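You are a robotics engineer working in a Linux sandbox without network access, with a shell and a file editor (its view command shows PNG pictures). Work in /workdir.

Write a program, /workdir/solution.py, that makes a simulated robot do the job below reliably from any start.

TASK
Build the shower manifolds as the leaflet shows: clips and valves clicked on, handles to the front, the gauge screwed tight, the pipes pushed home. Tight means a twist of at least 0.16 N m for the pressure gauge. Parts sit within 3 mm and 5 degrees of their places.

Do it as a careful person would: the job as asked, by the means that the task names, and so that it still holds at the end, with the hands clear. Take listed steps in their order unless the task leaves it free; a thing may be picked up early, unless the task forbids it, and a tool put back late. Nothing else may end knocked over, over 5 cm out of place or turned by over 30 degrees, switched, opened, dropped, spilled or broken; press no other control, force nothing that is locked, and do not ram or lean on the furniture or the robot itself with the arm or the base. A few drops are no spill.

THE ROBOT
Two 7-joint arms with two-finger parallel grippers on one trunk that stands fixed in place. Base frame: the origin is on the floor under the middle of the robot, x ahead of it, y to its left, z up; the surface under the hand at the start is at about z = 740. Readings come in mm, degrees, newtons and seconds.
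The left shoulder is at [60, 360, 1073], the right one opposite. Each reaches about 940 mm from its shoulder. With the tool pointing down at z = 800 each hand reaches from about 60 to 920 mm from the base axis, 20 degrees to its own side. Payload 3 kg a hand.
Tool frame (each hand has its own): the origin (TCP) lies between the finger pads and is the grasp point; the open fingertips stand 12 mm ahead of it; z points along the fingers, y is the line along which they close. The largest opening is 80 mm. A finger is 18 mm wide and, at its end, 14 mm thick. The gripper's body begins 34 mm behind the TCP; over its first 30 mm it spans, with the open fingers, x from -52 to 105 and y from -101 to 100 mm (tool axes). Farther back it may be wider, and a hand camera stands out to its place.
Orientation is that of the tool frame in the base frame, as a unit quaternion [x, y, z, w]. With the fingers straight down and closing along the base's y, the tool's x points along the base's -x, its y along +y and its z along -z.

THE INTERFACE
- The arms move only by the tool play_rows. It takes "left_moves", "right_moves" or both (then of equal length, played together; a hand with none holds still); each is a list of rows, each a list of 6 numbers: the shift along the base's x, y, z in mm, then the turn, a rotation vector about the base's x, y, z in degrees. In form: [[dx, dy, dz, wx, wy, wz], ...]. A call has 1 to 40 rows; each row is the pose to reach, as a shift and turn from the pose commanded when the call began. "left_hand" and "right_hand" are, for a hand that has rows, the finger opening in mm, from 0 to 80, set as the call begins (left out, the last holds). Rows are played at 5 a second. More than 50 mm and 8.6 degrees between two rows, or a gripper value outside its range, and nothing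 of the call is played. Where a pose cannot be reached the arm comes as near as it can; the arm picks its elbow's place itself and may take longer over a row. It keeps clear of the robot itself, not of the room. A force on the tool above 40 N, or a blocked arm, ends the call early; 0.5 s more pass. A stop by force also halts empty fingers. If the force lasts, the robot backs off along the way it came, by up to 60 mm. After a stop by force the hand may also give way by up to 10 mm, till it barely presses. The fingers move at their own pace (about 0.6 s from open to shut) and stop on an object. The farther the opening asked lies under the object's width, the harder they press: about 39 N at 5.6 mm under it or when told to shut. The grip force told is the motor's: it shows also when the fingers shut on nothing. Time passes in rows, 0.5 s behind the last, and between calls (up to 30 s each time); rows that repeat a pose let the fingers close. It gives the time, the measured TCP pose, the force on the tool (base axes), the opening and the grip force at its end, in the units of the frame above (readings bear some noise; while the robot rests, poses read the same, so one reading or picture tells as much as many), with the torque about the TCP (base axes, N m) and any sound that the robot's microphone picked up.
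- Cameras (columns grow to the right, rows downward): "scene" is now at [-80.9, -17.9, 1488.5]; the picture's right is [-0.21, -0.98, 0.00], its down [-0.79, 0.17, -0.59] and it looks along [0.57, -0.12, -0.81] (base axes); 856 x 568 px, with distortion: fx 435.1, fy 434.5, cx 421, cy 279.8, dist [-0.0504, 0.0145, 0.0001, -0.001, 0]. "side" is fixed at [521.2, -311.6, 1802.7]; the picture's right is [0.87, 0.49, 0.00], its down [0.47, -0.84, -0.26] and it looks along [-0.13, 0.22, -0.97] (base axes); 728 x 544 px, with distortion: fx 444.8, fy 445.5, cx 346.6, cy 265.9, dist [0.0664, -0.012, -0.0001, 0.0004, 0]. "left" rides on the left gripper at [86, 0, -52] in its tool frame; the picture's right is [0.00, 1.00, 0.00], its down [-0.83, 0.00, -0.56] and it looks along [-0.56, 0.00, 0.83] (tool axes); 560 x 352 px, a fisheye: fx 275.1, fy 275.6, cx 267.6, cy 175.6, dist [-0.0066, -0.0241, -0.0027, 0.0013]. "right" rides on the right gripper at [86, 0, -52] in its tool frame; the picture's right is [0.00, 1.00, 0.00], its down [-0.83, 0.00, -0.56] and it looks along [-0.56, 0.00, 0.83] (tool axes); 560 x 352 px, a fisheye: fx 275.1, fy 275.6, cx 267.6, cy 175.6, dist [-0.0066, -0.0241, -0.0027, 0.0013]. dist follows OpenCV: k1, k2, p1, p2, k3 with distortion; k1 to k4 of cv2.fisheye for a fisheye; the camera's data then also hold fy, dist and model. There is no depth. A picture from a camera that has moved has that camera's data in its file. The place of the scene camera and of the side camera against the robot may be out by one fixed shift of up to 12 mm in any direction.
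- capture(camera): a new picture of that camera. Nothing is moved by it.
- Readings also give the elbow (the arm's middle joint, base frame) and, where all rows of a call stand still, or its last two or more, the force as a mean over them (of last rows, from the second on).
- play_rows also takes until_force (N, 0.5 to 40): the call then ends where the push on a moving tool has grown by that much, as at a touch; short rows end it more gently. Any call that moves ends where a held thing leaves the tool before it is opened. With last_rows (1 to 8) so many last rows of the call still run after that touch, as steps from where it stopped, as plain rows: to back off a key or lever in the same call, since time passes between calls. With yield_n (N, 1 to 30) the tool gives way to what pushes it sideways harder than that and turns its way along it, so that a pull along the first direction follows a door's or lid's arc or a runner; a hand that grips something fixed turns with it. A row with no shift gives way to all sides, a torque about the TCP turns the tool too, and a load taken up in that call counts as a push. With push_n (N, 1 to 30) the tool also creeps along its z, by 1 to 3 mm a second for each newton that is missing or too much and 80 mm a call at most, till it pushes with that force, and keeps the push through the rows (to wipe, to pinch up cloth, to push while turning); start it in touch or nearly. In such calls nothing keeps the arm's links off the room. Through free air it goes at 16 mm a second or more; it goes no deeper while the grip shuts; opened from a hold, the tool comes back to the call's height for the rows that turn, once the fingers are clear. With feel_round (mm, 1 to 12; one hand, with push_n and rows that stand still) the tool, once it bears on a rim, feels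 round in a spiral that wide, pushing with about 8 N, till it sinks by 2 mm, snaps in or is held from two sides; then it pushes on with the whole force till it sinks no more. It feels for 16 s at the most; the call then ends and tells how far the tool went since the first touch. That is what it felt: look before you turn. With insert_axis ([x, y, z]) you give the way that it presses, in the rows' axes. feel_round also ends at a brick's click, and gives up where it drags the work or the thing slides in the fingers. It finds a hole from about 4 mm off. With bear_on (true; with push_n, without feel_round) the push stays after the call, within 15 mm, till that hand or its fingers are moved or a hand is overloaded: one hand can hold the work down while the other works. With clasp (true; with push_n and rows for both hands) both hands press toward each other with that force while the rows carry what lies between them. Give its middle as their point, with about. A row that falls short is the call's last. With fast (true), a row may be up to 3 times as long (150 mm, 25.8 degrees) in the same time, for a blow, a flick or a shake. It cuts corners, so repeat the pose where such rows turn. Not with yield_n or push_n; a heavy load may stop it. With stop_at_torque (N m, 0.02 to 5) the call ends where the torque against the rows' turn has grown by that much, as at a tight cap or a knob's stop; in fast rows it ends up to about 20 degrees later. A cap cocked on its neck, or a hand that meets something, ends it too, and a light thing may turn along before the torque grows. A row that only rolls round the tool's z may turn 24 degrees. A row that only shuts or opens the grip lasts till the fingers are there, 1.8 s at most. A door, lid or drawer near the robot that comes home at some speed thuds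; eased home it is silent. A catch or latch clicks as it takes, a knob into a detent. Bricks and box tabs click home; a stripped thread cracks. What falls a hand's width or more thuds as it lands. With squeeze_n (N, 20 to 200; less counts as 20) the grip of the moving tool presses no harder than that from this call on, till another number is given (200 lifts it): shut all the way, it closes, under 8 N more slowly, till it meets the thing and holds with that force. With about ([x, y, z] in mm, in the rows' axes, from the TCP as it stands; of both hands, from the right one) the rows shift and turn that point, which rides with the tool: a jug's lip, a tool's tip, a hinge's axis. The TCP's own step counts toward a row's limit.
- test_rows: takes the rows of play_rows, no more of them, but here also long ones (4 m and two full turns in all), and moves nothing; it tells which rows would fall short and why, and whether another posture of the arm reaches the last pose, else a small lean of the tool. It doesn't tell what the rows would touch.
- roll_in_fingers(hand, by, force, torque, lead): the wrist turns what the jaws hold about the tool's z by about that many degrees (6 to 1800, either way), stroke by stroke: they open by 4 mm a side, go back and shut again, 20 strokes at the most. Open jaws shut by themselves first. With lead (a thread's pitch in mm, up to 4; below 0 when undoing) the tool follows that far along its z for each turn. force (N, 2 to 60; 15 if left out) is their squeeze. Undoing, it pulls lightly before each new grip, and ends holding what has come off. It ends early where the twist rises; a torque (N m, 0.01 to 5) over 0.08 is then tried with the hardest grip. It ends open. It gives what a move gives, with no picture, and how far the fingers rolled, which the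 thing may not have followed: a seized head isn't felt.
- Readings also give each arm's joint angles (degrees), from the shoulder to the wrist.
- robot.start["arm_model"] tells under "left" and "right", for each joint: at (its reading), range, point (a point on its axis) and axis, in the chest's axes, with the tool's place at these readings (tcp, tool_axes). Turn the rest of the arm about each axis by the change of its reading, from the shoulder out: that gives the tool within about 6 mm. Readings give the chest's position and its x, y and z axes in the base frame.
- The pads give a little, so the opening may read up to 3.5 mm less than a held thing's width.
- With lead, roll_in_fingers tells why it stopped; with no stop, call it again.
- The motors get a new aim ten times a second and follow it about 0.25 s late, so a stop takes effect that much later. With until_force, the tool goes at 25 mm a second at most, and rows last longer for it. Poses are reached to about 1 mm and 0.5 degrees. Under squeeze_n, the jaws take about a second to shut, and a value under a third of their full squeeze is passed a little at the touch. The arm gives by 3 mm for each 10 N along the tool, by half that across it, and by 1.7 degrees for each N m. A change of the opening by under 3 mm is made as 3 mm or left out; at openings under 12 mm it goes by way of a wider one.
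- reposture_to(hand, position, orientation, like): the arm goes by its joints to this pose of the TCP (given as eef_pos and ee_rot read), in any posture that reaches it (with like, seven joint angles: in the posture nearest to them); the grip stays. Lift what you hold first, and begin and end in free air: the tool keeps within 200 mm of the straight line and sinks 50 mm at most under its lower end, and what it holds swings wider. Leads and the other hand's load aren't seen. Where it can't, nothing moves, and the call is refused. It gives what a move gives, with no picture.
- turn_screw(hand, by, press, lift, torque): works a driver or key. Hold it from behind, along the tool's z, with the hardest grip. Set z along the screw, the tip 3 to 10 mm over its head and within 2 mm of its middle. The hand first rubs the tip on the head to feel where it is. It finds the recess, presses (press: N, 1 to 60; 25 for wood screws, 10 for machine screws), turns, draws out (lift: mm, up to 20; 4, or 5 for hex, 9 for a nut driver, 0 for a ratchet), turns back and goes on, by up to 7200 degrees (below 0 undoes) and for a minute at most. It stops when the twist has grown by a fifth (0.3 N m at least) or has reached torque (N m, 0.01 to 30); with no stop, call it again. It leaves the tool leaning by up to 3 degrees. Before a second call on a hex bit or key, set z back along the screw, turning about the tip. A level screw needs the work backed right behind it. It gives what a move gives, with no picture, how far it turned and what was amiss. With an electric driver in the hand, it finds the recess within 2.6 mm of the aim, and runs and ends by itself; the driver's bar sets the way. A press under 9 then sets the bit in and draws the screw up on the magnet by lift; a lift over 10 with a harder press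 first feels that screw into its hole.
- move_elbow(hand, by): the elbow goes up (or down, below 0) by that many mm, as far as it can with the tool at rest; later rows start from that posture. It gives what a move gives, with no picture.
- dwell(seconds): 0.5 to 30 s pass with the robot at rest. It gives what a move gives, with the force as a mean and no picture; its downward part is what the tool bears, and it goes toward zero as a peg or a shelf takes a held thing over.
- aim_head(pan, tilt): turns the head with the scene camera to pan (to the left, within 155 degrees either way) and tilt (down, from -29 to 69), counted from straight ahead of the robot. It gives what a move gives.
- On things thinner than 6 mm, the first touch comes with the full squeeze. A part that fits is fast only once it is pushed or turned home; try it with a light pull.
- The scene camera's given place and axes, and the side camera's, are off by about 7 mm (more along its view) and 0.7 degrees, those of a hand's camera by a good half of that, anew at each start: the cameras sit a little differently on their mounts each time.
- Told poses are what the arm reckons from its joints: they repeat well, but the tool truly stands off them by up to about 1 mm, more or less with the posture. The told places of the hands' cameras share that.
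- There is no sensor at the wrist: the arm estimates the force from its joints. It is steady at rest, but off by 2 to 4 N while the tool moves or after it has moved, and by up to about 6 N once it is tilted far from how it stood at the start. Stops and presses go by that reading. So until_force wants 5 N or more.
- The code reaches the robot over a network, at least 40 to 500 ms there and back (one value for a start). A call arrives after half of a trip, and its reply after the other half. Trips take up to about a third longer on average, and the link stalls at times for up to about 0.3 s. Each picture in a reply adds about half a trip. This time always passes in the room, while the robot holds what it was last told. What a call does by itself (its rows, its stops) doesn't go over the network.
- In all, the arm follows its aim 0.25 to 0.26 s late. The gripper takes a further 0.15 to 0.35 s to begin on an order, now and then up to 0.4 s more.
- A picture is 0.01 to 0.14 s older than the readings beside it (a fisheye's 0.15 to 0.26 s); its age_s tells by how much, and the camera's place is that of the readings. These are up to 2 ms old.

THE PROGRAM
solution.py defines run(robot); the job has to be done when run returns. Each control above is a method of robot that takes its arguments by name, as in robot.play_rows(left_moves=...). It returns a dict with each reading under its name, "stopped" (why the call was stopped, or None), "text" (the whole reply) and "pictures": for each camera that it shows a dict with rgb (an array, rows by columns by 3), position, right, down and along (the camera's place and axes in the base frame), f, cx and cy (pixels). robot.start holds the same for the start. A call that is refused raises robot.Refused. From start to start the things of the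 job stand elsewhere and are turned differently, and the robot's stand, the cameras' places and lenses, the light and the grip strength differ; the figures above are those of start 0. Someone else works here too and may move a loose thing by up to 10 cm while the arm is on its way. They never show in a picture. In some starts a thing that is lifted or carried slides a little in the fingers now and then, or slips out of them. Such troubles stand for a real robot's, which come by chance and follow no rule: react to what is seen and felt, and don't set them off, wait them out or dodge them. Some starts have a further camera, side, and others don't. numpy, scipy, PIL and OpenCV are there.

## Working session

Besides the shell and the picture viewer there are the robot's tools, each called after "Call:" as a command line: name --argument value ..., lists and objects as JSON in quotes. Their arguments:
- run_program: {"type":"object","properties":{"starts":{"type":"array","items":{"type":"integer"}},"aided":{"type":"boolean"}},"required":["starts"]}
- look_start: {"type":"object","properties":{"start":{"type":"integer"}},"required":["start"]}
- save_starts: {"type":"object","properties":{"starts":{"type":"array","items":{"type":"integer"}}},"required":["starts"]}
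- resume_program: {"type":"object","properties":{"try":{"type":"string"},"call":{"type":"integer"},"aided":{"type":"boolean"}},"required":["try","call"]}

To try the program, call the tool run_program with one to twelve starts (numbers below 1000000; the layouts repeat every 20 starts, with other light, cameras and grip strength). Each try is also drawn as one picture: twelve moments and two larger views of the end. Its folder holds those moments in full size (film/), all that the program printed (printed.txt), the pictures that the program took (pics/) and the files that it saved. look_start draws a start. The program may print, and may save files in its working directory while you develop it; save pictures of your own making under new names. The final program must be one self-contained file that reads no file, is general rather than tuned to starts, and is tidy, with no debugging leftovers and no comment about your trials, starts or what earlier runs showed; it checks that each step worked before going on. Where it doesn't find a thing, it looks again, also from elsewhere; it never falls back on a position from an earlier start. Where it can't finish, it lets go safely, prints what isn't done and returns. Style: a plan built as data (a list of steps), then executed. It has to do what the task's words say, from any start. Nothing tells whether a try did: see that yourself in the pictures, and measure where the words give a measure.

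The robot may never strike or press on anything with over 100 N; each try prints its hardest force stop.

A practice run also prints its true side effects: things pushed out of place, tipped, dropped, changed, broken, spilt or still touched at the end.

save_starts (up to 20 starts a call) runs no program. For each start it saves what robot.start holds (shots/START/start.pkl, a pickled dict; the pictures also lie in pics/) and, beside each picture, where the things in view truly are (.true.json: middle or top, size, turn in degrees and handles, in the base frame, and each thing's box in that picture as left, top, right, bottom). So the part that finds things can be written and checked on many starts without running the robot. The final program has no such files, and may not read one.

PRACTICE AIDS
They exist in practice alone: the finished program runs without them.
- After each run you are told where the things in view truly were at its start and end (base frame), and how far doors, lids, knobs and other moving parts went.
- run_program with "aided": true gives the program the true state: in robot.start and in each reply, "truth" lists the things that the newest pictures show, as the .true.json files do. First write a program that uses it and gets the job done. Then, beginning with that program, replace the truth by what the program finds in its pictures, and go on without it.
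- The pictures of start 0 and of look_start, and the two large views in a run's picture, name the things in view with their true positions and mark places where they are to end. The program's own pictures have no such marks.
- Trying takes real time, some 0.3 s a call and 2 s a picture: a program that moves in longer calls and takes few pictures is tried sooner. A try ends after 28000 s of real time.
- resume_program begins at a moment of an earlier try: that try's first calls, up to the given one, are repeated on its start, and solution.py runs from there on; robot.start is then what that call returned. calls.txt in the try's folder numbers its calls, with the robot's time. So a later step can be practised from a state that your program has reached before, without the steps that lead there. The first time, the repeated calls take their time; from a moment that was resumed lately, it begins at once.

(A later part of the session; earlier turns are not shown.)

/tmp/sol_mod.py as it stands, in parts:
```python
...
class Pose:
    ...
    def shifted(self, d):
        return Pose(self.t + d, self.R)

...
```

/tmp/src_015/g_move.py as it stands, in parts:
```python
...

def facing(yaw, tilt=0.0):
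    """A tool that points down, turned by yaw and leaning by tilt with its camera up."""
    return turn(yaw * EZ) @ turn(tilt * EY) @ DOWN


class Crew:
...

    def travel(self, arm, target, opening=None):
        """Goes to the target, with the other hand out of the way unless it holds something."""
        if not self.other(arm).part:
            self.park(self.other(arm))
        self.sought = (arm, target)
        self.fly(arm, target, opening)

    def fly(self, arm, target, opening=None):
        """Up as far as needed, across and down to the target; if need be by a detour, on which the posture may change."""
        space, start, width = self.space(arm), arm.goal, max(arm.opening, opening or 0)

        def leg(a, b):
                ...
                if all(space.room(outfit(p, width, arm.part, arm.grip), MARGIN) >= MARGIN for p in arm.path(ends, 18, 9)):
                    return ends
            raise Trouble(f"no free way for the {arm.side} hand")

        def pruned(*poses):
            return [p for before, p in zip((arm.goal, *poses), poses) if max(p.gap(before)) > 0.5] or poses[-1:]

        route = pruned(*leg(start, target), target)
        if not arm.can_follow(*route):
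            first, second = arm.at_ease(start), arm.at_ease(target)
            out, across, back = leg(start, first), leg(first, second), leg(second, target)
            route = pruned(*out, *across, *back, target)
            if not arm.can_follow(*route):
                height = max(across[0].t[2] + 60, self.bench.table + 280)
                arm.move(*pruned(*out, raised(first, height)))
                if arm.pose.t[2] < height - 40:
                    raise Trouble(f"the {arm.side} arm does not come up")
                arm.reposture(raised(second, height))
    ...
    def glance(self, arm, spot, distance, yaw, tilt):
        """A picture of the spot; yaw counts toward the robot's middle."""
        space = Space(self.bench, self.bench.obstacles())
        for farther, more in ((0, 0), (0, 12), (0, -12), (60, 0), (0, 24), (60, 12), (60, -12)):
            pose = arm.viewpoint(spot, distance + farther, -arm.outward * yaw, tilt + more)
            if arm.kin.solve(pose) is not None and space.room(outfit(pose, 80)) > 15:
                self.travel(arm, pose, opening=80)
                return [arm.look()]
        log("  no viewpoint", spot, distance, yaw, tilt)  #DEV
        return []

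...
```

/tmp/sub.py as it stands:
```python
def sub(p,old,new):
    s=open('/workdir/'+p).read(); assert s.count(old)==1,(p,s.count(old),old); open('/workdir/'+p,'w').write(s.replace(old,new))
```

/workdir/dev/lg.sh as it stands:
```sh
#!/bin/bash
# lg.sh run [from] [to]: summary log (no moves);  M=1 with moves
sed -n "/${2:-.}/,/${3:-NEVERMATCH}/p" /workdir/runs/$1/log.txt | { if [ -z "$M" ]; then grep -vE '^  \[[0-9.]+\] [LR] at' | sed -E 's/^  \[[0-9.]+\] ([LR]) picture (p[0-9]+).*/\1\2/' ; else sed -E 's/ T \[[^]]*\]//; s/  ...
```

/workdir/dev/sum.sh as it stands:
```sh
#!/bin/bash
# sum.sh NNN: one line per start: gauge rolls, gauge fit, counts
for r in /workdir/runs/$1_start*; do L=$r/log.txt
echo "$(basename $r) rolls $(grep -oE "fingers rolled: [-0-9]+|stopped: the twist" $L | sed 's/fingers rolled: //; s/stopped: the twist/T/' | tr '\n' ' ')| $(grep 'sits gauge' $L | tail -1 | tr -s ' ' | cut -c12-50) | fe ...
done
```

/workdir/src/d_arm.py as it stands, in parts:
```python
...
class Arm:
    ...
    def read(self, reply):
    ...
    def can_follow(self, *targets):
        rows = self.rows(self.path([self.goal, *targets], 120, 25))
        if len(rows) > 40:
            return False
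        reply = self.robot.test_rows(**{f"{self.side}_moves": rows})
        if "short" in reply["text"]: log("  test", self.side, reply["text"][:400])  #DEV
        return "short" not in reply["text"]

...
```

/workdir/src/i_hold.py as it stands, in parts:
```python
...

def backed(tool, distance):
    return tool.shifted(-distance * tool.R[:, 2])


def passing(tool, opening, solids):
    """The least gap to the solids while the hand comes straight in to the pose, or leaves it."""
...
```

```bash
cd /workdir; for r in runs/022_* runs/024_* runs/030_*; do grep -B1 SLIP $r/log.txt | grep -v '^--' | grep " at " | sed -E "s/ ypr.*op ([0-9.]+).*SLIP.*row ([0-9]+).*/ SLIP row \2/; s/ ypr.*//" | tr -s ' ' | tr '\n' ' ' | sed "s|^|$(basename $r) |"; grep -A12 SLIP $r/log.txt | grep -oE "(TROUBLE.*slipped|found .*)" | tr -s ' ' | sed 's/TROUBLE//' | tr '\n' ';' | cut -c1-330; grep -q SLIP $r/log.txt && echo; done | grep -v '^$'
```

```text
022_start100  [467.0] R at [ 324.2 -537. 842. ]  [468.3] R at [ 331.6 -487.9 894.7] SLIP row 4  blue valve 1 the blue valve slipped;found blue valve [ 367.9 -584.9 759. ] [ 0.4 0.9 -0.3] 0.91;
022_start109  [84.4] L at [474.5 375.8 780.6]  [86.0] L at [474.1 375.8 812.4] SLIP row 4  [533.7] R at [ 380.2 -339.3 766.6]  [535.3] R at [ 380. -338.8 798.5] SLIP row 4  hot manifold the red manifold slipped;found red manifold [490.4 375.1 771.6] [-0. -0. 1.] 0.81; blue valve 3 the blue valve slipped;found blue valve [ 397.3 -324.4 764.2] [0.3 0.9 0. ] 0.86;
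022_start111  [543.6] R at [ 372.7 -478.4 842. ]  [545.6] R at [ 376. -454.9 894.2] SLIP row 3  blue valve 1 the blue valve slipped;
022_start112  [88.2] L at [555. -43.8 800.3] SLIP row 7  hot manifold the red manifold slipped;found red manifold [555.3 -60.8 770.6] [-0. 0. 1.] 0.85;
024_start217  [82.0] L at [491. 281. 811.4]  [83.6] L at [500.4 223.3 857.1] SLIP row 4  hot manifold the red manifold slipped;found red manifold [508.3 325.9 762. ] [-0. -0.9 -0.3] 0.61;
030_start302  [117.6] L at [605.4 215.3 810.8]  [119.2] L at [525.7 120.1 835.8] SLIP row 5  [570.4] R at [ 412.7 -410.3 809.7]  [571.8] R at [ 412.2 -409.7 841.7] SLIP row 4  cold left clip the clip slipped;found clip [577.6 158.1 753.5] [-0. 1. -0.] 0.93; blue valve 2 the blue valve slipped;found blue valve [ 412.2 -411.2 783.6] [ 0. -0. 1.] 0.85;
030_start306  [462.9] R at [ 506.3 -506.5 809.6]  [464.4] R at [ 506.3 -506.8 841.7] SLIP row 4  [699.7] R at [ 582.6 -579.5 862.6]  [701.6] R at [ 555.3 -467.4 957.4] SLIP row 7  red valve 2 the red valve slipped;found red valve [ 505.7 -507.2 783.8] [-0. -0. 1.] 0.93; blue pipe 3 the blue pipe slipped;found blue pipe [ 568.3 -519.9 797.5] [-0. -0. 1.] 0.98;
```

```bash
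cd /workdir; for r in 030_start308 030_start309; do grep -E "found clip|pick clip|gone|TROUBLE|way .*clip" runs/$r/log.txt | tr -s ' ' | cut -c1-130 | head -14; echo; done; grep -B6 -A3 "'reposture'" runs/030_start309/log.txt | sed -E 's/ err .* q / q /' | tr -s ' ' | cut -c1-200
```

```text
 found clip [516.7 292.8 759.5] [0. 1. 0.] 0.87
 found clip [358.1 269.7 770.2] [-0. 0. 1.] 0.79
 found clip [438. 271.5 770.1] [ 0. -0. 1.] 0.77
 found clip [598. 275.4 770.1] [ 0. -0. 1.] 0.8
 way mount clip 6 left left [438. 271.5 770.1] [443. 131.8 761.4] None
 pick clip 0.96 [ 0.3 -0.2 -0.5] [0.5 0.1 0. ] hold [ 0. 0. 28.] [127.3 127.3 0. ] 0
 way mount clip 9 left left [598. 275.4 770.1] [553. 132.4 761.2] None
 pick clip 0.23 [-3.7 4.5 -0.2] [-0. -0. 0.1] hold [ 0. 0. 28.] [127.3 127.3 0. ] 0
!! TROUBLE hot left clip the clip is not where it was
 found clip [569.8 305.1 770.2] [ 0. -0. 1.] 0.79
 way mount clip 36 right right [358.1 269.7 770.2] [553. 132.4 761.2] None
 pick clip 0.98 [-0.4 1.1 -0.2] [-0.4 -0. -0.5] hold [ 0. 0. 28.] [ 127.3 -127.3 -0. ] 0
 way mount clip 39 left left [569.8 305.1 770.2] [444.1 -52.2 761.3] None
 pick clip 1.0 [ 0.8 0.5 -0.8] [-0.4 0. 0.3] hold [ 0. 0. 28.] [127.3 127.3 0. ] 0

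 found clip [522.5 221.1 770.2] [ 0. -0. 1.] 0.8
 found clip [442.4 218.1 770.5] [ 0. -0. 1.] 0.8
 found clip [602.8 223.4 770.1] [ 0. -0.1 1. ] 0.8
 found clip [362.4 215.1 770.3] [-0. -0. 1.] 0.78
!! TROUBLE cold manifold a clip is not where it was
 found clip [482.7 263.5 770.7] [-0. 0. 1.] 0.73
 way ASIDE clip 45 left left [482.7 263.5 770.7] [ 442.7 -152.8 746.3] None
 pick clip 0.86 [ 0.8 0.5 -0.2] [-0. -0. -1.] hold [ 0. 0. 28.] [ 127.3 -127.3 -0. ] 0
 way mount clip 6 left left [442.4 218.1 770.5] [447.2 81.2 761.4] None
 pick clip 0.9 [-0.2 0.5 -0.5] [-0.1 0.1 -0.3] hold [ 0. 0. 28.] [127.3 127.3 0. ] 0
 way mount clip 9 left left [602.8 223.4 770.1] [557.2 81.4 761.6] None
 pick clip 0.75 [-1. 0.5 -0.2] [-0.2 0.5 0.5] hold [ 0. 0. 28.] [127.3 127.3 0. ] 0
 way mount clip 18 left left [362.4 215.1 770.3] [ 447.6 -102.8 761.4] None
 pick clip 0.9 [-0.8 0.7 -0.7] [-0.1 0.1 -1.1] hold [ 0. 0. 28.] [127.3 127.3 0. ] 0

 [553.2] R at [ 595.2 -443.8 765.4] ypr [ -0. -0. -120.7] q [ 8 32 -14 126 20 23 98] {'right_hand': 77.0} 
 [554.6] R at [ 594.7 -443.6 809.9] ypr [ -0. -0. -120.7] q [ 10 26 -18 128 17 28 100] 
 way mount blue valve 183 right left [ 594.6 -443.9 765.4] [447.5 -67.2 788.6] [ 470. -110.1 875.8]
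 test right right hand would fall short: row 4, 5, 6 (row 4: joint 7 at its end (1 is at the shoulder); short by 4.0 mm and 8.0 degrees; another posture of the arm reaches the last pose)
 test right right hand would fall short: row 5, 6, 7 (row 5: joint 7 at its end (1 is at the shoulder); short by 4.0 mm and 8.0 degrees; another posture of the arm reaches the last pose)
 [557.0] R at [ 594.3 -444.4 1021.3] ypr [ -0. -0. -120.7] q [ 16 2 -25 124 1 54 111] 
 [564.4] R at [ 617.7 -463.5 1020.7] ypr [-19.3 -8.5 147.6] q [ 8 0 -19 130 9 35 -167] {'reposture': {'like': [-11.568582462538393, 0.6284312672369344, 0.24297548989090492, 130.24099981778303, 9.46987
 [566.4] R at [ 618.1 -464.2 804. ] ypr [-18.7 -8.8 147.9] q [ -3 28 -4 130 38 10 -192] {'right_hand': 38.4} 
 [566.4] R picture p066 off [ 0.8 -0.5 -0.1] bias [ 1.2 -0.2 -1. ]
 pick blue valve 0.84 [ 0.4 -1.2 -0. ] [-1.6 0.5 -0.6] hold [ 2.2 -6.6 2. ] [-84.5 73.5 68.4] 41
```

```bash
cd /workdir; python3 - <<'E'
exec(open('/tmp/sub.py').read())
sub('src/g_move.py','''    def travel(self, arm, target, opening=None):
        """Goes to the target, with the other hand out of the way unless it holds something."""''','''    def travel(self, arm, target, opening=None, onward=50.0):
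        """Goes to the target, with the other hand out of the way unless it holds something."""''')
sub('src/g_move.py','''        self.fly(arm, target, opening)

    def fly(self, arm, target, opening=None):
        """Up as far as needed, across and down to the target; if need be by a detour, on which the posture may change."""
        space, start, width = self.space(arm), arm.goal, max(arm.opening, opening or 0)
''','''        self.fly(arm, target, opening, onward)

    def fly(self, arm, target, opening=None, onward=0.0):
        """Up as far as needed, across and down to the target; if need be by a detour, on which the posture may change.

        onward is how far the tool must be free to go on along its fingers from there.
        """
        space, start, width = self.space(arm), arm.goal, max(arm.opening, opening or 0)
        beyond = backed(target, -onward)
''')
sub('src/g_move.py','''        if not arm.can_follow(*route):
            first''','''        if not arm.can_follow(*route, beyond):
            first''')
sub('src/g_move.py','''            if not arm.can_follow(*route):
                height''','''            if not arm.can_follow(*route, beyond):
                height''')
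sub('src/g_move.py','self.travel(arm, pose, opening=80)','self.travel(arm, pose, opening=80, onward=0.0)')
sub('src/i_hold.py','''def backed(tool, distance):
    return tool.shifted(-distance * tool.R[:, 2])


''','')
sub('src/g_move.py','''def facing(yaw''','''def backed(tool, distance):
    return tool.shifted(-distance * tool.R[:, 2])


def facing(yaw''')
E
dev/mk.sh - ; dev/all.sh 32 1 8 9 2>&1 | grep -E "^layout|Error|Trace"
```

```text
2278 solution.py
layout 8 seed 32: bad [] sim 871 calls 380 real 60 aside 1 meet 3 felt 0 repost 0
layout 9 seed 32: bad ['red pipe 2', 'blue pipe 1', 'blue pipe 2', 'blue pipe 3'] sim 680 calls 287 real 60 aside 0 meet 1 felt 0 repost 0
```

Call:
run_program --starts '[310,311,312,313,314,315,316,317,318,319]' --aided false

```text
start 310: the program ran to its end; ended at 771 s after 426 calls; force stops 1, the hardest at 40 N; side effects: none; picture: runs/031_start310/film.png
truly, at the start (base frame, mm): hot manifold middle [544.0, 229.0, 785.0], turned 1.0 degrees; red pipe tail middle [646.0, -423.0, 797.0], turned -93.0 degrees; red pipe tail middle [642.0, -498.0, 797.0], turned -93.0 degrees; cold manifold middle [546.0, 148.0, 785.0], turned 1.0 degrees; blue pipe tail middle [571.0, -420.0, 797.0], turned -93.0 degrees; blue pipe tail middle [568.0, -495.0, 797.0], turned -93.0 degrees; blue pipe tail middle [564.0, -570.0, 797.0], turned -93.0 degrees; red push-fit valve middle [488.0, -416.0, 784.0], turned -93.0 degrees; red push-fit valve middle [485.0, -491.0, 784.0], turned -93.0 degrees; blue push-fit valve middle [408.0, -412.0, 784.0], turned -93.0 degrees; blue push-fit valve middle [405.0, -487.0, 784.0], turned -93.0 degrees; blue push-fit valve middle [402.0, -562.0, 784.0], turned -93.0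 degrees; saddle clip middle [433.0, 69.0, 767.0], turned -89.0 degrees; saddle clip middle [513.0, 71.0, 767.0], turned -89.0 degrees; saddle clip middle [593.0, 72.0, 767.0], turned -89.0 degrees; saddle clip middle [673.0, 74.0, 767.0], turned -89.0 degrees
truly, at the end (base frame, mm): hot manifold middle [605.0, -140.0, 784.0], turned -90.0 degrees; red pipe tail middle [606.0, -162.0, 876.0], turned -93.0 degrees; red pipe tail middle [606.0, -107.0, 876.0], turned -94.0 degrees; cold manifold middle [495.0, -140.0, 784.0], turned -90.0 degrees; blue pipe tail middle [496.0, -106.0, 876.0], turned -122.0 degrees; blue pipe tail middle [496.0, -160.0, 876.0], turned -121.0 degrees; blue pipe tail middle [495.0, -216.0, 876.0], turned -121.0 degrees; red push-fit valve middle [598.0, -106.0, 821.0], turned -91.0 degrees; red push-fit valve middle [598.0, -161.0, 821.0], turned -90.0 degrees; blue push-fit valve middle [488.0, -161.0, 821.0], turned -88.0 degrees; blue push-fit valve middle [488.0, -106.0, 821.0], turned -90.0 degrees; blue push-fit valve middle [488.0, -216.0, 821.0], turned -89.0 degrees; saddle clip middle [495.0, -68.0, 777.0], turned -90.0 degrees; saddle clip middle [605.0, -68.0, 777.0], turned -90.0 degrees; saddle clip middle [495.0, -252.0, 777.0], turned -90.0 degrees; saddle clip middle [605.0, -252.0, 777.0], turned -90.0 degrees
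blue valve 2: the blue valve slipped out of the fingers

start 311: the program ran to its end; ended at 800 s after 391 calls; force stops 0; side effects: none; picture: runs/031_start311/film.png
truly, at the start (base frame, mm): hot manifold middle [523.0, 336.0, 785.0], turned -1.0 degrees; red pipe tail middle [606.0, -330.0, 797.0], turned -91.0 degrees; red pipe tail middle [605.0, -405.0, 797.0], turned -91.0 degrees; cold manifold middle [522.0, 255.0, 785.0], turned -1.0 degrees; blue pipe tail middle [531.0, -329.0, 797.0], turned -91.0 degrees; blue pipe tail middle [530.0, -404.0, 797.0], turned -91.0 degrees; blue pipe tail middle [529.0, -479.0, 797.0], turned -91.0 degrees; red push-fit valve middle [448.0, -328.0, 784.0], turned -91.0 degrees; red push-fit valve middle [447.0, -403.0, 784.0], turned -91.0 degrees; blue push-fit valve middle [368.0, -328.0, 784.0], turned -91.0 degrees; blue push-fit valve middle [367.0, -403.0, 784.0], turned -91.0 degrees; blue push-fit valve middle [366.0, -478.0, 784.0], turned -91.0 degrees; saddle clip middle [407.0, 179.0, 767.0], turned -91.0 degrees; saddle clip middle [487.0, 178.0, 767.0], turned -91.0 degrees; saddle clip middle [563.0, 166.0, 760.0], turned 48.0 degrees; saddle clip middle [647.0, 176.0, 767.0], turned -91.0 degrees
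truly, at the end (base frame, mm): hot manifold middle [555.0, -40.0, 784.0], turned -90.0 degrees; red pipe tail middle [556.0, -62.0, 876.0], turned -91.0 degrees; red pipe tail middle [555.0, -7.0, 876.0], turned -90.0 degrees; cold manifold middle [445.0, -39.0, 784.0], turned -90.0 degrees; blue pipe tail middle [446.0, -60.0, 876.0], turned -91.0 degrees; blue pipe tail middle [445.0, -116.0, 876.0], turned -89.0 degrees; blue pipe tail middle [445.0, -6.0, 876.0], turned -90.0 degrees; red push-fit valve middle [547.0, -61.0, 821.0], turned -91.0 degrees; red push-fit valve middle [547.0, -6.0, 821.0], turned -91.0 degrees; blue push-fit valve middle [437.0, -116.0, 821.0], turned -89.0 degrees; blue push-fit valve middle [438.0, -60.0, 821.0], turned -90.0 degrees; blue push-fit valve middle [438.0, -5.0, 821.0], turned -90.0 degrees; saddle clip middle [555.0, 32.0, 777.0], turned -90.0 degrees; saddle clip middle [445.0, 32.0, 777.0], turned -90.0 degrees; saddle clip middle [445.0, -152.0, 777.0], turned 90.0 degrees; saddle clip middle [555.0, -152.0, 777.0], turned 90.0 degrees

start 312: the program ran to its end; ended at 795 s after 372 calls; force stops 1, the hardest at 40 N; side effects: none; picture: runs/031_start312/film.png
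truly, at the start (base frame, mm): hot manifold middle [526.0, 334.0, 785.0], turned 0.0 degrees; red pipe tail middle [595.0, -339.0, 797.0], turned -88.0 degrees; red pipe tail middle [598.0, -414.0, 797.0], turned -88.0 degrees; cold manifold middle [526.0, 253.0, 785.0], turned 0.0 degrees; blue pipe tail middle [520.0, -342.0, 797.0], turned -88.0 degrees; blue pipe tail middle [523.0, -417.0, 797.0], turned -88.0 degrees; blue pipe tail middle [526.0, -492.0, 797.0], turned -88.0 degrees; red push-fit valve middle [438.0, -345.0, 784.0], turned -88.0 degrees; red push-fit valve middle [440.0, -420.0, 784.0], turned -88.0 degrees; blue push-fit valve middle [358.0, -348.0, 784.0], turned -88.0 degrees; blue push-fit valve middle [360.0, -423.0, 784.0], turned -88.0 degrees; blue push-fit valve middle [363.0, -498.0, 784.0], turned -88.0 degrees; saddle clip middle [412.0, 176.0, 767.0], turned -90.0 degrees; saddle clip middle [492.0, 176.0, 767.0], turned -90.0 degrees; saddle clip middle [572.0, 176.0, 767.0], turned -90.0 degrees; saddle clip middle [652.0, 177.0, 767.0], turned -90.0 degrees
truly, at the end (base frame, mm): hot manifold middle [555.0, -40.0, 784.0], turned -90.0 degrees; red pipe tail middle [555.0, -7.0, 876.0], turned -88.0 degrees; red pipe tail middle [555.0, -61.0, 876.0], turned -90.0 degrees; cold manifold middle [446.0, -39.0, 784.0], turned -90.0 degrees; blue pipe tail middle [446.0, -5.0, 876.0], turned -88.0 degrees; blue pipe tail middle [445.0, -115.0, 876.0], turned -89.0 degrees; blue pipe tail middle [447.0, -60.0, 876.0], turned -90.0 degrees; red push-fit valve middle [547.0, -6.0, 821.0], turned -90.0 degrees; red push-fit valve middle [547.0, -61.0, 821.0], turned -91.0 degrees; blue push-fit valve middle [438.0, -115.0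, 821.0], turned -90.0 degrees; blue push-fit valve middle [438.0, -60.0, 821.0], turned -90.0 degrees; blue push-fit valve middle [438.0, -5.0, 821.0], turned -90.0 degrees; saddle clip middle [445.0, 32.0, 777.0], turned -90.0 degrees; saddle clip middle [555.0, 32.0, 777.0], turned -90.0 degrees; saddle clip middle [445.0, -152.0, 777.0], turned -90.0 degrees; saddle clip middle [555.0, -152.0, 777.0], turned 90.0 degrees

start 313: the program ran to its end; ended at 735 s after 411 calls; force stops 1, the hardest at 40 N; side effects: none; picture: runs/031_start313/film.png
truly, at the start (base frame, mm): hot manifold middle [471.0, 382.0, 785.0], turned -1.0 degrees; red pipe tail middle [584.0, -280.0, 797.0], turned -91.0 degrees; red pipe tail middle [582.0, -355.0, 797.0], turned -91.0 degrees; cold manifold middle [469.0, 301.0, 785.0], turned -1.0 degrees; blue pipe tail middle [509.0, -278.0, 797.0], turned -91.0 degrees; blue pipe tail middle [507.0, -353.0, 797.0], turned -91.0 degrees; blue pipe tail middle [506.0, -428.0, 797.0], turned -91.0 degrees; red push-fit valve middle [426.0, -277.0, 784.0], turned -91.0 degrees; red push-fit valve middle [403.0, -369.0, 763.0], turned -143.0 degrees; blue push-fit valve middle [346.0, -275.0, 784.0], turned -91.0 degrees; blue push-fit valve middle [345.0, -350.0, 784.0], turned -91.0 degrees; blue push-fit valve middle [343.0, -425.0, 784.0], turned -91.0 degrees; saddle clip middle [353.0, 227.0, 767.0], turned -91.0 degrees; saddle clip middle [433.0, 225.0, 767.0], turned -91.0 degrees; saddle clip middle [513.0, 222.0, 767.0], turned -91.0 degrees; saddle clip middle [593.0, 220.0, 767.0], turned -91.0 degrees
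truly, at the end (base frame, mm): hot manifold middle [555.0, 10.0, 784.0], turned -90.0 degrees; red pipe tail middle [556.0, 44.0, 876.0], turned -90.0 degrees; red pipe tail middle [555.0, -12.0, 876.0], turned -90.0 degrees; cold manifold middle [445.0, 11.0, 784.0], turned -90.0 degrees; blue pipe tail middle [446.0, -9.0, 876.0], turned -121.0 degrees; blue pipe tail middle [445.0, -65.0, 876.0], turned -91.0 degrees; blue pipe tail middle [446.0, 46.0, 876.0], turned -121.0 degrees; red push-fit valve middle [547.0, 44.0, 821.0], turned -90.0 degrees; red push-fit valve middle [547.0, -11.0, 821.0], turned -89.0 degrees; blue push-fit valve middle [438.0, -9.0, 821.0], turned -89.0 degrees; blue push-fit valve middle [438.0, -65.0, 821.0], turned -89.0 degrees; blue push-fit valve middle [438.0, 46.0, 821.0], turned -90.0 degrees; saddle clip middle [555.0, -102.0, 777.0], turned -90.0 degrees; saddle clip middle [445.0, 82.0, 777.0], turned -90.0 degrees; saddle clip middle [555.0, 82.0, 777.0], turned -90.0 degrees; saddle clip middle [445.0, -102.0, 777.0], turned -90.0 degrees
blue valve 1: the blue valve slipped out of the fingers

start 314: the program ran to its end; ended at 855 s after 407 calls; force stops 1, the hardest at 40 N; side effects: none; picture: runs/031_start314/film.png
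truly, at the start (base frame, mm): hot manifold middle [477.0, 224.0, 785.0], turned -1.0 degrees; red pipe tail middle [594.0, -404.0, 797.0], turned -89.0 degrees; red pipe tail middle [596.0, -479.0, 797.0], turned -89.0 degrees; cold manifold middle [475.0, 143.0, 785.0], turned -1.0 degrees; blue pipe tail middle [519.0, -405.0, 797.0], turned -89.0 degrees; blue pipe tail middle [521.0, -480.0, 797.0], turned -89.0 degrees; blue pipe tail middle [522.0, -555.0, 797.0], turned -89.0 degrees; red push-fit valve middle [437.0, -406.0, 784.0], turned -89.0 degrees; red push-fit valve middle [438.0, -481.0, 784.0], turned -89.0 degrees; blue push-fit valve middle [357.0, -408.0, 784.0], turned -89.0 degrees; blue push-fit valve middle [358.0, -483.0, 784.0], turned -89.0 degrees; blue push-fit valve middle [362.0, -547.0, 784.0], turned 17.0 degrees; saddle clip middle [359.0, 69.0, 767.0], turned -91.0 degrees; saddle clip middle [439.0, 67.0, 767.0], turned -91.0 degrees; saddle clip middle [519.0, 65.0, 767.0], turned -91.0 degrees; saddle clip middle [618.0, 73.0, 760.0], turned 111.0 degrees
truly, at the end (base frame, mm): hot manifold middle [555.0, -140.0, 784.0], turned -90.0 degrees; red pipe tail middle [555.0, -162.0, 876.0], turned -90.0 degrees; red pipe tail middle [555.0, -107.0, 876.0], turned -90.0 degrees; cold manifold middle [445.0, -140.0, 784.0], turned -90.0 degrees; blue pipe tail middle [446.0, -107.0, 876.0], turned -90.0 degrees; blue pipe tail middle [445.0, -161.0, 876.0], turned -91.0 degrees; blue pipe tail middle [446.0, -217.0, 876.0], turned -88.0 degrees; red push-fit valve middle [547.0, -106.0, 821.0], turned -91.0 degrees; red push-fit valve middle [547.0, -161.0, 821.0], turned -90.0 degrees; blue push-fit valve middle [438.0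, -216.0, 821.0], turned -90.0 degrees; blue push-fit valve middle [438.0, -161.0, 821.0], turned -91.0 degrees; blue push-fit valve middle [438.0, -106.0, 821.0], turned -90.0 degrees; saddle clip middle [445.0, -68.0, 777.0], turned -90.0 degrees; saddle clip middle [555.0, -68.0, 777.0], turned -90.0 degrees; saddle clip middle [445.0, -252.0, 777.0], turned -90.0 degrees; saddle clip middle [555.0, -252.0, 777.0], turned 90.0 degrees

start 315: the program ran to its end; ended at 692 s after 384 calls; force stops 0; side effects: none; picture: runs/031_start315/film.png
truly, at the start (base frame, mm): hot manifold middle [531.0, 328.0, 785.0], turned -2.0 degrees; red pipe tail middle [649.0, -305.0, 797.0], turned -88.0 degrees; red pipe tail middle [652.0, -380.0, 797.0], turned -88.0 degrees; cold manifold middle [528.0, 247.0, 785.0], turned -2.0 degrees; blue pipe tail middle [574.0, -308.0, 797.0], turned -88.0 degrees; blue pipe tail middle [577.0, -383.0, 797.0], turned -88.0 degrees; blue pipe tail middle [579.0, -458.0, 797.0], turned -88.0 degrees; red push-fit valve middle [491.0, -311.0, 784.0], turned -88.0 degrees; red push-fit valve middle [494.0, -386.0, 784.0], turned -88.0 degrees; blue push-fit valve middle [411.0, -314.0, 784.0], turned -88.0 degrees; blue push-fit valve middle [424.0, -415.0, 764.0], turned 107.0 degrees; blue push-fit valve middle [417.0, -464.0, 784.0], turned -88.0 degrees; saddle clip middle [428.0, 166.0, 760.0], turned 18.0 degrees; saddle clip middle [490.0, 172.0, 767.0], turned -92.0 degrees; saddle clip middle [570.0, 168.0, 767.0], turned -92.0 degrees; saddle clip middle [635.0, 165.0, 760.0], turned 69.0 degrees
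truly, at the end (base frame, mm): hot manifold middle [605.0, -37.0, 784.0], turned -90.0 degrees; red pipe tail middle [605.0, -58.0, 876.0], turned -89.0 degrees; red pipe tail middle [606.0, -3.0, 876.0], turned -87.0 degrees; cold manifold middle [495.0, -40.0, 784.0], turned -90.0 degrees; blue pipe tail middle [496.0, -6.0, 876.0], turned -88.0 degrees; blue pipe tail middle [496.0, -60.0, 876.0], turned -89.0 degrees; blue pipe tail middle [496.0, -117.0, 876.0], turned -88.0 degrees; red push-fit valve middle [597.0, -3.0, 821.0], turned -90.0 degrees; red push-fit valve middle [597.0, -58.0, 821.0], turned -91.0 degrees; blue push-fit valve middle [488.0, -61.0, 821.0], turned -91.0 degrees; blue push-fit valve middle [488.0, -116.0, 821.0], turned -89.0 degrees; blue push-fit valve middle [488.0, -6.0, 821.0], turned -90.0 degrees; saddle clip middle [605.0, 32.0, 777.0], turned 90.0 degrees; saddle clip middle [495.0, -152.0, 777.0], turned -90.0 degrees; saddle clip middle [495.0, 32.0, 777.0], turned -90.0 degrees; saddle clip middle [605.0, -152.0, 777.0], turned 90.0 degrees

start 316: the program ran to its end; ended at 712 s after 366 calls; force stops 2, the hardest at 40 N; side effects: none; picture: runs/031_start316/film.png
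truly, at the start (base frame, mm): hot manifold middle [476.0, 334.0, 785.0], turned -1.0 degrees; red pipe tail middle [598.0, -334.0, 797.0], turned -90.0 degrees; red pipe tail middle [599.0, -409.0, 797.0], turned -90.0 degrees; cold manifold middle [475.0, 253.0, 785.0], turned -1.0 degrees; blue pipe tail middle [523.0, -334.0, 797.0], turned -90.0 degrees; blue pipe tail middle [524.0, -409.0, 797.0], turned -90.0 degrees; blue pipe tail middle [525.0, -484.0, 797.0], turned -90.0 degrees; red push-fit valve middle [441.0, -335.0, 784.0], turned -90.0 degrees; red push-fit valve middle [441.0, -410.0, 784.0], turned -90.0 degrees; blue push-fit valve middle [361.0, -336.0, 784.0], turned -90.0 degrees; blue push-fit valve middle [361.0, -411.0, 784.0], turned -90.0 degrees; blue push-fit valve middle [362.0, -486.0, 784.0], turned -90.0 degrees; saddle clip middle [360.0, 179.0, 767.0], turned -91.0 degrees; saddle clip middle [440.0, 177.0, 767.0], turned -91.0 degrees; saddle clip middle [503.0, 170.0, 760.0], turned 54.0 degrees; saddle clip middle [600.0, 174.0, 767.0], turned -91.0 degrees
truly, at the end (base frame, mm): hot manifold middle [555.0, -40.0, 784.0], turned -90.0 degrees; red pipe tail middle [555.0, -6.0, 876.0], turned -90.0 degrees; red pipe tail middle [556.0, -61.0, 876.0], turned -88.0 degrees; cold manifold middle [446.0, -39.0, 784.0], turned -90.0 degrees; blue pipe tail middle [446.0, -59.0, 876.0], turned -89.0 degrees; blue pipe tail middle [446.0, -115.0, 876.0], turned -88.0 degrees; blue pipe tail middle [446.0, -5.0, 876.0], turned -90.0 degrees; red push-fit valve middle [547.0, -6.0, 821.0], turned -91.0 degrees; red push-fit valve middle [547.0, -61.0, 821.0], turned -89.0 degrees; blue push-fit valve middle [438.0, -115.0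, 821.0], turned -89.0 degrees; blue push-fit valve middle [438.0, -60.0, 821.0], turned -89.0 degrees; blue push-fit valve middle [438.0, -5.0, 821.0], turned -90.0 degrees; saddle clip middle [555.0, 32.0, 777.0], turned -91.0 degrees; saddle clip middle [445.0, -152.0, 777.0], turned -90.0 degrees; saddle clip middle [555.0, -152.0, 777.0], turned 90.0 degrees; saddle clip middle [445.0, 32.0, 777.0], turned -90.0 degrees

start 317: the program ran to its end; ended at 684 s after 378 calls; force stops 0; side effects: none; picture: runs/031_start317/film.png
truly, at the start (base frame, mm): hot manifold middle [484.0, 283.0, 785.0], turned -2.0 degrees; red pipe tail middle [607.0, -367.0, 797.0], turned -91.0 degrees; red pipe tail middle [606.0, -442.0, 797.0], turned -91.0 degrees; cold manifold middle [481.0, 202.0, 785.0], turned -2.0 degrees; blue pipe tail middle [532.0, -366.0, 797.0], turned -91.0 degrees; blue pipe tail middle [531.0, -441.0, 797.0], turned -91.0 degrees; blue pipe tail middle [531.0, -516.0, 797.0], turned -91.0 degrees; red push-fit valve middle [450.0, -365.0, 784.0], turned -91.0 degrees; red push-fit valve middle [449.0, -440.0, 784.0], turned -91.0 degrees; blue push-fit valve middle [370.0, -364.0, 784.0], turned -91.0 degrees; blue push-fit valve middle [369.0, -473.0, 763.0], turned -118.0 degrees; blue push-fit valve middle [368.0, -514.0, 784.0], turned -91.0 degrees; saddle clip middle [365.0, 128.0, 767.0], turned -92.0 degrees; saddle clip middle [445.0, 126.0, 767.0], turned -92.0 degrees; saddle clip middle [543.0, 141.0, 760.0], turned 125.0 degrees; saddle clip middle [605.0, 121.0, 767.0], turned -92.0 degrees
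truly, at the end (base frame, mm): hot manifold middle [555.0, -91.0, 784.0], turned -90.0 degrees; red pipe tail middle [556.0, -112.0, 876.0], turned -91.0 degrees; red pipe tail middle [556.0, -57.0, 876.0], turned -90.0 degrees; cold manifold middle [445.0, -90.0, 784.0], turned -90.0 degrees; blue pipe tail middle [446.0, -167.0, 876.0], turned -89.0 degrees; blue pipe tail middle [445.0, -112.0, 876.0], turned -91.0 degrees; blue pipe tail middle [446.0, -56.0, 876.0], turned -89.0 degrees; red push-fit valve middle [548.0, -57.0, 821.0], turned -91.0 degrees; red push-fit valve middle [548.0, -111.0, 821.0], turned -90.0 degrees; blue push-fit valve middle [437.0, -111.0, 821.0], turned -90.0 degrees; blue push-fit valve middle [438.0, -166.0, 821.0], turned -88.0 degrees; blue push-fit valve middle [437.0, -56.0, 821.0], turned -90.0 degrees; saddle clip middle [445.0, -18.0, 777.0], turned -90.0 degrees; saddle clip middle [555.0, -18.0, 777.0], turned -90.0 degrees; saddle clip middle [555.0, -202.0, 777.0], turned 90.0 degrees; saddle clip middle [445.0, -202.0, 777.0], turned -90.0 degrees

start 318: the program ran to its end; ended at 688 s after 364 calls; force stops 0; side effects: none; picture: runs/031_start318/film.png
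truly, at the start (base frame, mm): hot manifold middle [430.0, 336.0, 785.0], turned 0.0 degrees; red pipe tail middle [533.0, -323.0, 797.0], turned -89.0 degrees; red pipe tail middle [534.0, -398.0, 797.0], turned -89.0 degrees; cold manifold middle [430.0, 255.0, 785.0], turned 0.0 degrees; blue pipe tail middle [458.0, -324.0, 797.0], turned -89.0 degrees; blue pipe tail middle [459.0, -399.0, 797.0], turned -89.0 degrees; blue pipe tail middle [459.0, -474.0, 797.0], turned -89.0 degrees; red push-fit valve middle [360.0, -340.0, 763.0], turned 98.0 degrees; red push-fit valve middle [376.0, -400.0, 784.0], turned -89.0 degrees; blue push-fit valve middle [295.0, -326.0, 784.0], turned -89.0 degrees; blue push-fit valve middle [296.0, -401.0, 784.0], turned -89.0 degrees; blue push-fit valve middle [297.0, -476.0, 784.0], turned -89.0 degrees; saddle clip middle [316.0, 178.0, 767.0], turned -90.0 degrees; saddle clip middle [396.0, 178.0, 767.0], turned -90.0 degrees; saddle clip middle [476.0, 179.0, 767.0], turned -90.0 degrees; saddle clip middle [556.0, 179.0, 767.0], turned -90.0 degrees
truly, at the end (base frame, mm): hot manifold middle [505.0, -39.0, 784.0], turned -90.0 degrees; red pipe tail middle [506.0, -60.0, 876.0], turned -90.0 degrees; red pipe tail middle [506.0, -5.0, 876.0], turned -89.0 degrees; cold manifold middle [396.0, -40.0, 784.0], turned -90.0 degrees; blue pipe tail middle [396.0, -115.0, 876.0], turned -89.0 degrees; blue pipe tail middle [396.0, -61.0, 876.0], turned -90.0 degrees; blue pipe tail middle [395.0, -6.0, 876.0], turned -90.0 degrees; red push-fit valve middle [498.0, -60.0, 821.0], turned -91.0 degrees; red push-fit valve middle [498.0, -5.0, 821.0], turned -90.0 degrees; blue push-fit valve middle [388.0, -6.0,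 821.0], turned -90.0 degrees; blue push-fit valve middle [388.0, -116.0, 821.0], turned -90.0 degrees; blue push-fit valve middle [388.0, -61.0, 821.0], turned -90.0 degrees; saddle clip middle [505.0, -152.0, 777.0], turned -90.0 degrees; saddle clip middle [505.0, 32.0, 777.0], turned -90.0 degrees; saddle clip middle [395.0, 32.0, 777.0], turned -90.0 degrees; saddle clip middle [395.0, -152.0, 777.0], turned -90.0 degrees

start 319: the program ran to its end; ended at 671 s after 363 calls; force stops 0; side effects: none; picture: runs/031_start319/film.png
truly, at the start (base frame, mm): hot manifold middle [532.0, 375.0, 785.0], turned 0.0 degrees; red pipe tail middle [638.0, -256.0, 797.0], turned -89.0 degrees; red pipe tail middle [640.0, -331.0, 797.0], turned -89.0 degrees; cold manifold middle [532.0, 294.0, 785.0], turned 0.0 degrees; blue pipe tail middle [563.0, -257.0, 797.0], turned -89.0 degrees; blue pipe tail middle [565.0, -332.0, 797.0], turned -89.0 degrees; blue pipe tail middle [566.0, -407.0, 797.0], turned -89.0 degrees; red push-fit valve middle [471.0, -236.0, 763.0], turned 14.0 degrees; red push-fit valve middle [482.0, -334.0, 784.0], turned -89.0 degrees; blue push-fit valve middle [400.0, -261.0, 784.0], turned -89.0 degrees; blue push-fit valve middle [402.0, -336.0, 784.0], turned -89.0 degrees; blue push-fit valve middle [404.0, -411.0, 784.0], turned -89.0 degrees; saddle clip middle [418.0, 217.0, 767.0], turned -90.0 degrees; saddle clip middle [498.0, 217.0, 767.0], turned -90.0 degrees; saddle clip middle [578.0, 217.0, 767.0], turned -90.0 degrees; saddle clip middle [658.0, 217.0, 767.0], turned -90.0 degrees
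truly, at the end (base frame, mm): hot manifold middle [605.0, 10.0, 784.0], turned -90.0 degrees; red pipe tail middle [605.0, 44.0, 876.0], turned -88.0 degrees; red pipe tail middle [605.0, -12.0, 876.0], turned -88.0 degrees; cold manifold middle [495.0, 10.0, 784.0], turned -90.0 degrees; blue pipe tail middle [495.0, 44.0, 876.0], turned -89.0 degrees; blue pipe tail middle [496.0, -66.0, 876.0], turned -90.0 degrees; blue pipe tail middle [495.0, -11.0, 876.0], turned -89.0 degrees; red push-fit valve middle [597.0, -12.0, 821.0], turned -89.0 degrees; red push-fit valve middle [597.0, 44.0, 821.0], turned -90.0 degrees; blue push-fit valve middle [487.0, 44.0, 821.0], turned -91.0 degrees; blue push-fit valve middle [488.0, -66.0, 821.0], turned -91.0 degrees; blue push-fit valve middle [488.0, -11.0, 821.0], turned -91.0 degrees; saddle clip middle [495.0, 82.0, 777.0], turned -90.0 degrees; saddle clip middle [605.0, 82.0, 777.0], turned -90.0 degrees; saddle clip middle [495.0, -102.0, 777.0], turned -91.0 degrees; saddle clip middle [605.0, -102.0, 777.0], turned -90.0 degrees
```

```bash
cd /workdir; dev/sum.sh 031; grep -c "out of reach" runs/031_*/log.txt | grep -v ':0'
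```

```text
031_start310 rolls 1040 389 T 1 T |  0.82 [ 0.6 0.2 -0.6] [ 1. -0.7 -0.1] | felt 1 firmer 2 aside 1 meet 1 pop 0 thud 0 repost 0 real 1356 cpu 34
031_start311 rolls 1040 389 T 1 T |  0.8 [ 1. 0.2 -2. ] [ 0.2 -0.8 -0.1] | felt 1 firmer 2 aside 1 meet 1 pop 0 thud 0 repost 0 real 1406 cpu 30
031_start312 rolls 1040 492 T 1 T |  0.89 [ 0.6 -0.3 0.4] [ 0.9 -0.8 -0.1] | felt 3 firmer 5 aside 1 meet 0 pop 0 thud 0 repost 0 real 1440 cpu 32
031_start313 rolls 1020 415 T 1 T |  0.92 [ 0.5 0.6 -0.3] [ 1.5 -0.3 -0.1] | felt 1 firmer 3 aside 1 meet 1 pop 0 thud 1 repost 0 real 1314 cpu 38
031_start314 rolls 1050 388 T 2 T |  0.88 [ 0.4 -0.3 0.3] [ 0.9 -0.8 -0.1] | felt 2 firmer 1 aside 1 meet 1 pop 0 thud 0 repost 0 real 1474 cpu 33
031_start315 rolls 980 456 T 1 T |  0.87 [ 0.3 0.2 -0.5] [ 0.6 -0.8 -0.1] | felt 0 firmer 1 aside 1 meet 3 pop 0 thud 0 repost 0 real 1294 cpu 33
031_start316 rolls 1040 389 T 1 T |  0.89 [ 0.5 -0.1 -0.2] [ 0.8 -0.6 -0.1] | felt 1 firmer 2 aside 1 meet 1 pop 0 thud 0 repost 0 real 1288 cpu 29
031_start317 rolls 1050 395 T 1 T |  0.88 [ 0.3 -0.1 -0.8] [ 0.6 -0.3 -0.1] | felt 1 firmer 0 aside 2 meet 2 pop 0 thud 0 repost 0 real 1251 cpu 33
031_start318 rolls 1040 389 T 2 T |  0.92 [ 0.5 -0.1 -1. ] [ 0. -0.3 -0. ] | felt 0 firmer 2 aside 1 meet 1 pop 0 thud 0 repost 0 real 1256 cpu 35
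031_start319 rolls 1020 414 T 1 T |  0.83 [ 0.5 -0.1 -0.1] [ 1.1 -0.5 -0. ] | felt 2 firmer 0 aside 0 meet 1 pop 0 thud 0 repost 0 real 1219 cpu 30
```

```bash
cd /workdir; grep -E "^## |sits hot manifold|sits cold manifold" runs/031_start315/log.txt | grep -B1 sits | grep -v '^--' | tr -s ' '; echo; dev/lg.sh 031_start315 '## hot manifold' '## cold manifold' | cut -c1-150; M=1 W=170 dev/lg.sh 031_start315 'base' 'sits hot' | head -12; echo; tail -8 /tmp/stub_out_9
```

```text
## hot manifold
 sits hot manifold 0.75 [ 1.3 0.4 -0.5] [ 0.2 -0.3 -0. ]
## cold manifold
 sits cold manifold 0.8 [ 1.5 0. -0.4] [ 0.1 -0.6 -0.2]
## check before the pipes
 sits hot manifold 0.82 [-1.3 0.6 -0.7] [1. 0.4 0.4]
 sits cold manifold 0.85 [ 1.2 0.6 -1. ] [ 0.6 0.6 -0. ]
## final check
 sits hot manifold 0.81 [-1.5 0.8 -1. ] [1.1 0.5 0.5]
 sits cold manifold 0.89 [ 1. 0.7 -0.3] [1.1 0.2 0. ]

## hot manifold
 way mount red manifold 7 left left [550.3 326.7 774.5] [603.5 -59.8 760.9] None
Lp020  pick red manifold 0.75 [0.1 -0.1 0] [-0.1 -0.1 0] hold [-14 0 19] [0 180 0] 0
Lp021  grip 0.7 [-0.4 0 0.1 0 -0.2 -0.1 0 0]
 loose 0.71 [-0.5 0 0 0 -0.2 -0.1 0 0.2]
 loose 0.75 [-0.5 0 0 -0.1 -0.8 -0.1 0 -0.3]
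 loose 0.73 [-1.6 0 0.1 0 -0.8 -0.1 0 0.2]
 base 0.84 265 [0.1 -0.4 -0.3 0.1]
 touch 0.6
Lp022  base 0.9 415 [0 -0.4 -0.1 0.1]
 sits hot manifold 0.75 [1.3 0.4 -0.5] [0.2 -0.3 0]
== checkpoint 3 call 74 picture 22 real 163 cpu 13
## cold manifold
 base 0.84 265 [0.1 -0.4 -0.3 0.1]
 [94.0] L at [603.6 -46.2 780.4] ypr [-0.1 0 -90.2] err [-0.1 -0.2 9.6] F [0.6 -0.6 -3.8] op 24.1 g 35.8 q [27 47 11 94 -12 40 -46] {'until_force': 7} stopped in row 13 (
 touch 0.6
 [95.0] L at [603.5 -46.6 780.7] ypr [0.3 0.3 -90.1] err [-0.1 -0.4 0.3] F [1.6 -0.8 1] op 37.0 g 0.1 q [27 47 11 94 -13 40 -46] {'left_hand': 37.0} 
 [96.4] L at [603.3 -46 826.2] ypr [0.4 0.9 -90.1] err [-0.2 0.6 0.5] F [0.1 -1.1 -1.4] op 37.0 g 0.1 q [26 42 12 95 -12 45 -46] 
 [96.4] L picture p022
 base 0.9 415 [0 -0.4 -0.1 0.1]
 sits hot manifold 0.75 [1.3 0.4 -0.5] [0.2 -0.3 0]
 base 0.8 174 [-0.1 -0.2 -0.1 0.1]
 [115.0] L at [493.4 -46.3 780] ypr [0 0.1 -90.4] err [0 -0.7 9.1] F [-1 -0.2 -3.5] op 24.1 g 36.6 q [32 36 11 116 -13 30 -39] {'until_force': 7} stopped in row 14 (left 
 touch 0.1
 [116.2] L at [493.4 -46.4 780.1] ypr [0 0.1 -90.4] err [0 -0.1 0.1] F [-1.1 0.1 1.7] op 37.0 g 0.0 q [32 36 11 116 -13 30 -39] {'left_hand': 37.0} 

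red pipe 2: no hand can get at a red pipe
red pipe 2: no hand can get at a red pipe
red pipe 2: no hand can get at a red pipe
red pipe 2: no hand can get at a red pipe
MOVED red pipe
red pipe 2: no hand can get at a red pipe
not done: red pipe 2, blue pipe 1, blue pipe 2, blue pipe 3, final check, clearing the hands
layout 9 seed 32: bad ['red pipe 2', 'blue pipe 1', 'blue pipe 2', 'blue pipe 3'] sim 680 calls 287 real 60 aside 0 meet 1 felt 0 repost 0
```

```bash
cd /workdir; for r in runs/030_* runs/031_*; do echo "$(basename $r) hot: $(grep 'sits hot manifold' $r/log.txt | sed -E 's/.*manifold [0-9.]+ \[ *([-0-9.]+).*/\1/' | tr '\n' ' ') cold: $(grep 'sits cold manifold' $r/log.txt | sed -E 's/.*manifold [0-9.]+ \[ *([-0-9.]+).*/\1/' | tr '\n' ' ')"; done
```

```text
030_start300 hot: 1.4 1.2 1.2  cold: 0.8 0.4 0.2 
030_start301 hot: 1.1 1.3 1.  cold: 1.1 1.3 1.1 
030_start302 hot: 0.8 -0.2 -0.3  cold: 1.7 1.2 1.4 
030_start303 hot: 1. 1.1 0.9  cold: 1.5 1. 0.8 
030_start304 hot: 0.6 -0.7 -1.  cold: 1.6 1.6 1.3 
030_start305 hot: 1.8 0.4 1.4 1.3  cold: 1.6 0.2 0.2 
030_start306 hot: 1.9 1.4 1.7 1.4  cold: 1.9 1.2 1.4 1.2 
030_start307 hot: 1.1 0.2 0.1  cold: 1.8 0.8 0.2 0.2 
030_start308 hot: 0.8 1.6 1.5  cold: 1.6 1. 1.4 
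030_start309 hot: 0.3 1.4 1.2  cold: 1.4 1.8 1.8 1.4 0.8 
031_start310 hot: 1.1 1.6 1.2  cold: 1. 0.5 0.4 
031_start311 hot: 1.4 0.9 0.8  cold: 1.1 -0.9 -0.6 
031_start312 hot: 1.2 1.4 1.4  cold: 0.9 -0.2 -0.3 
031_start313 hot: 1.6 1.2 1.2  cold: 1.1 -0.6 -0.6 
031_start314 hot: 1.4 1.5 1.4  cold: 1.7 1.3 1.3 
031_start315 hot: 1.3 -1.3 -1.5  cold: 1.5 1.2 1. 
031_start316 hot: 0.7 1.2 1.2  cold: 1.1 -0. -0.2 
031_start317 hot: 0.4 1.6 1.3  cold: 0.9 1. 1. 
031_start318 hot: 1.6 0.3 0.1  cold: 1. 0.6 0.4 
031_start319 hot: 0.4 1.3 1.1  cold: 0.7 0.5 0.5 
```

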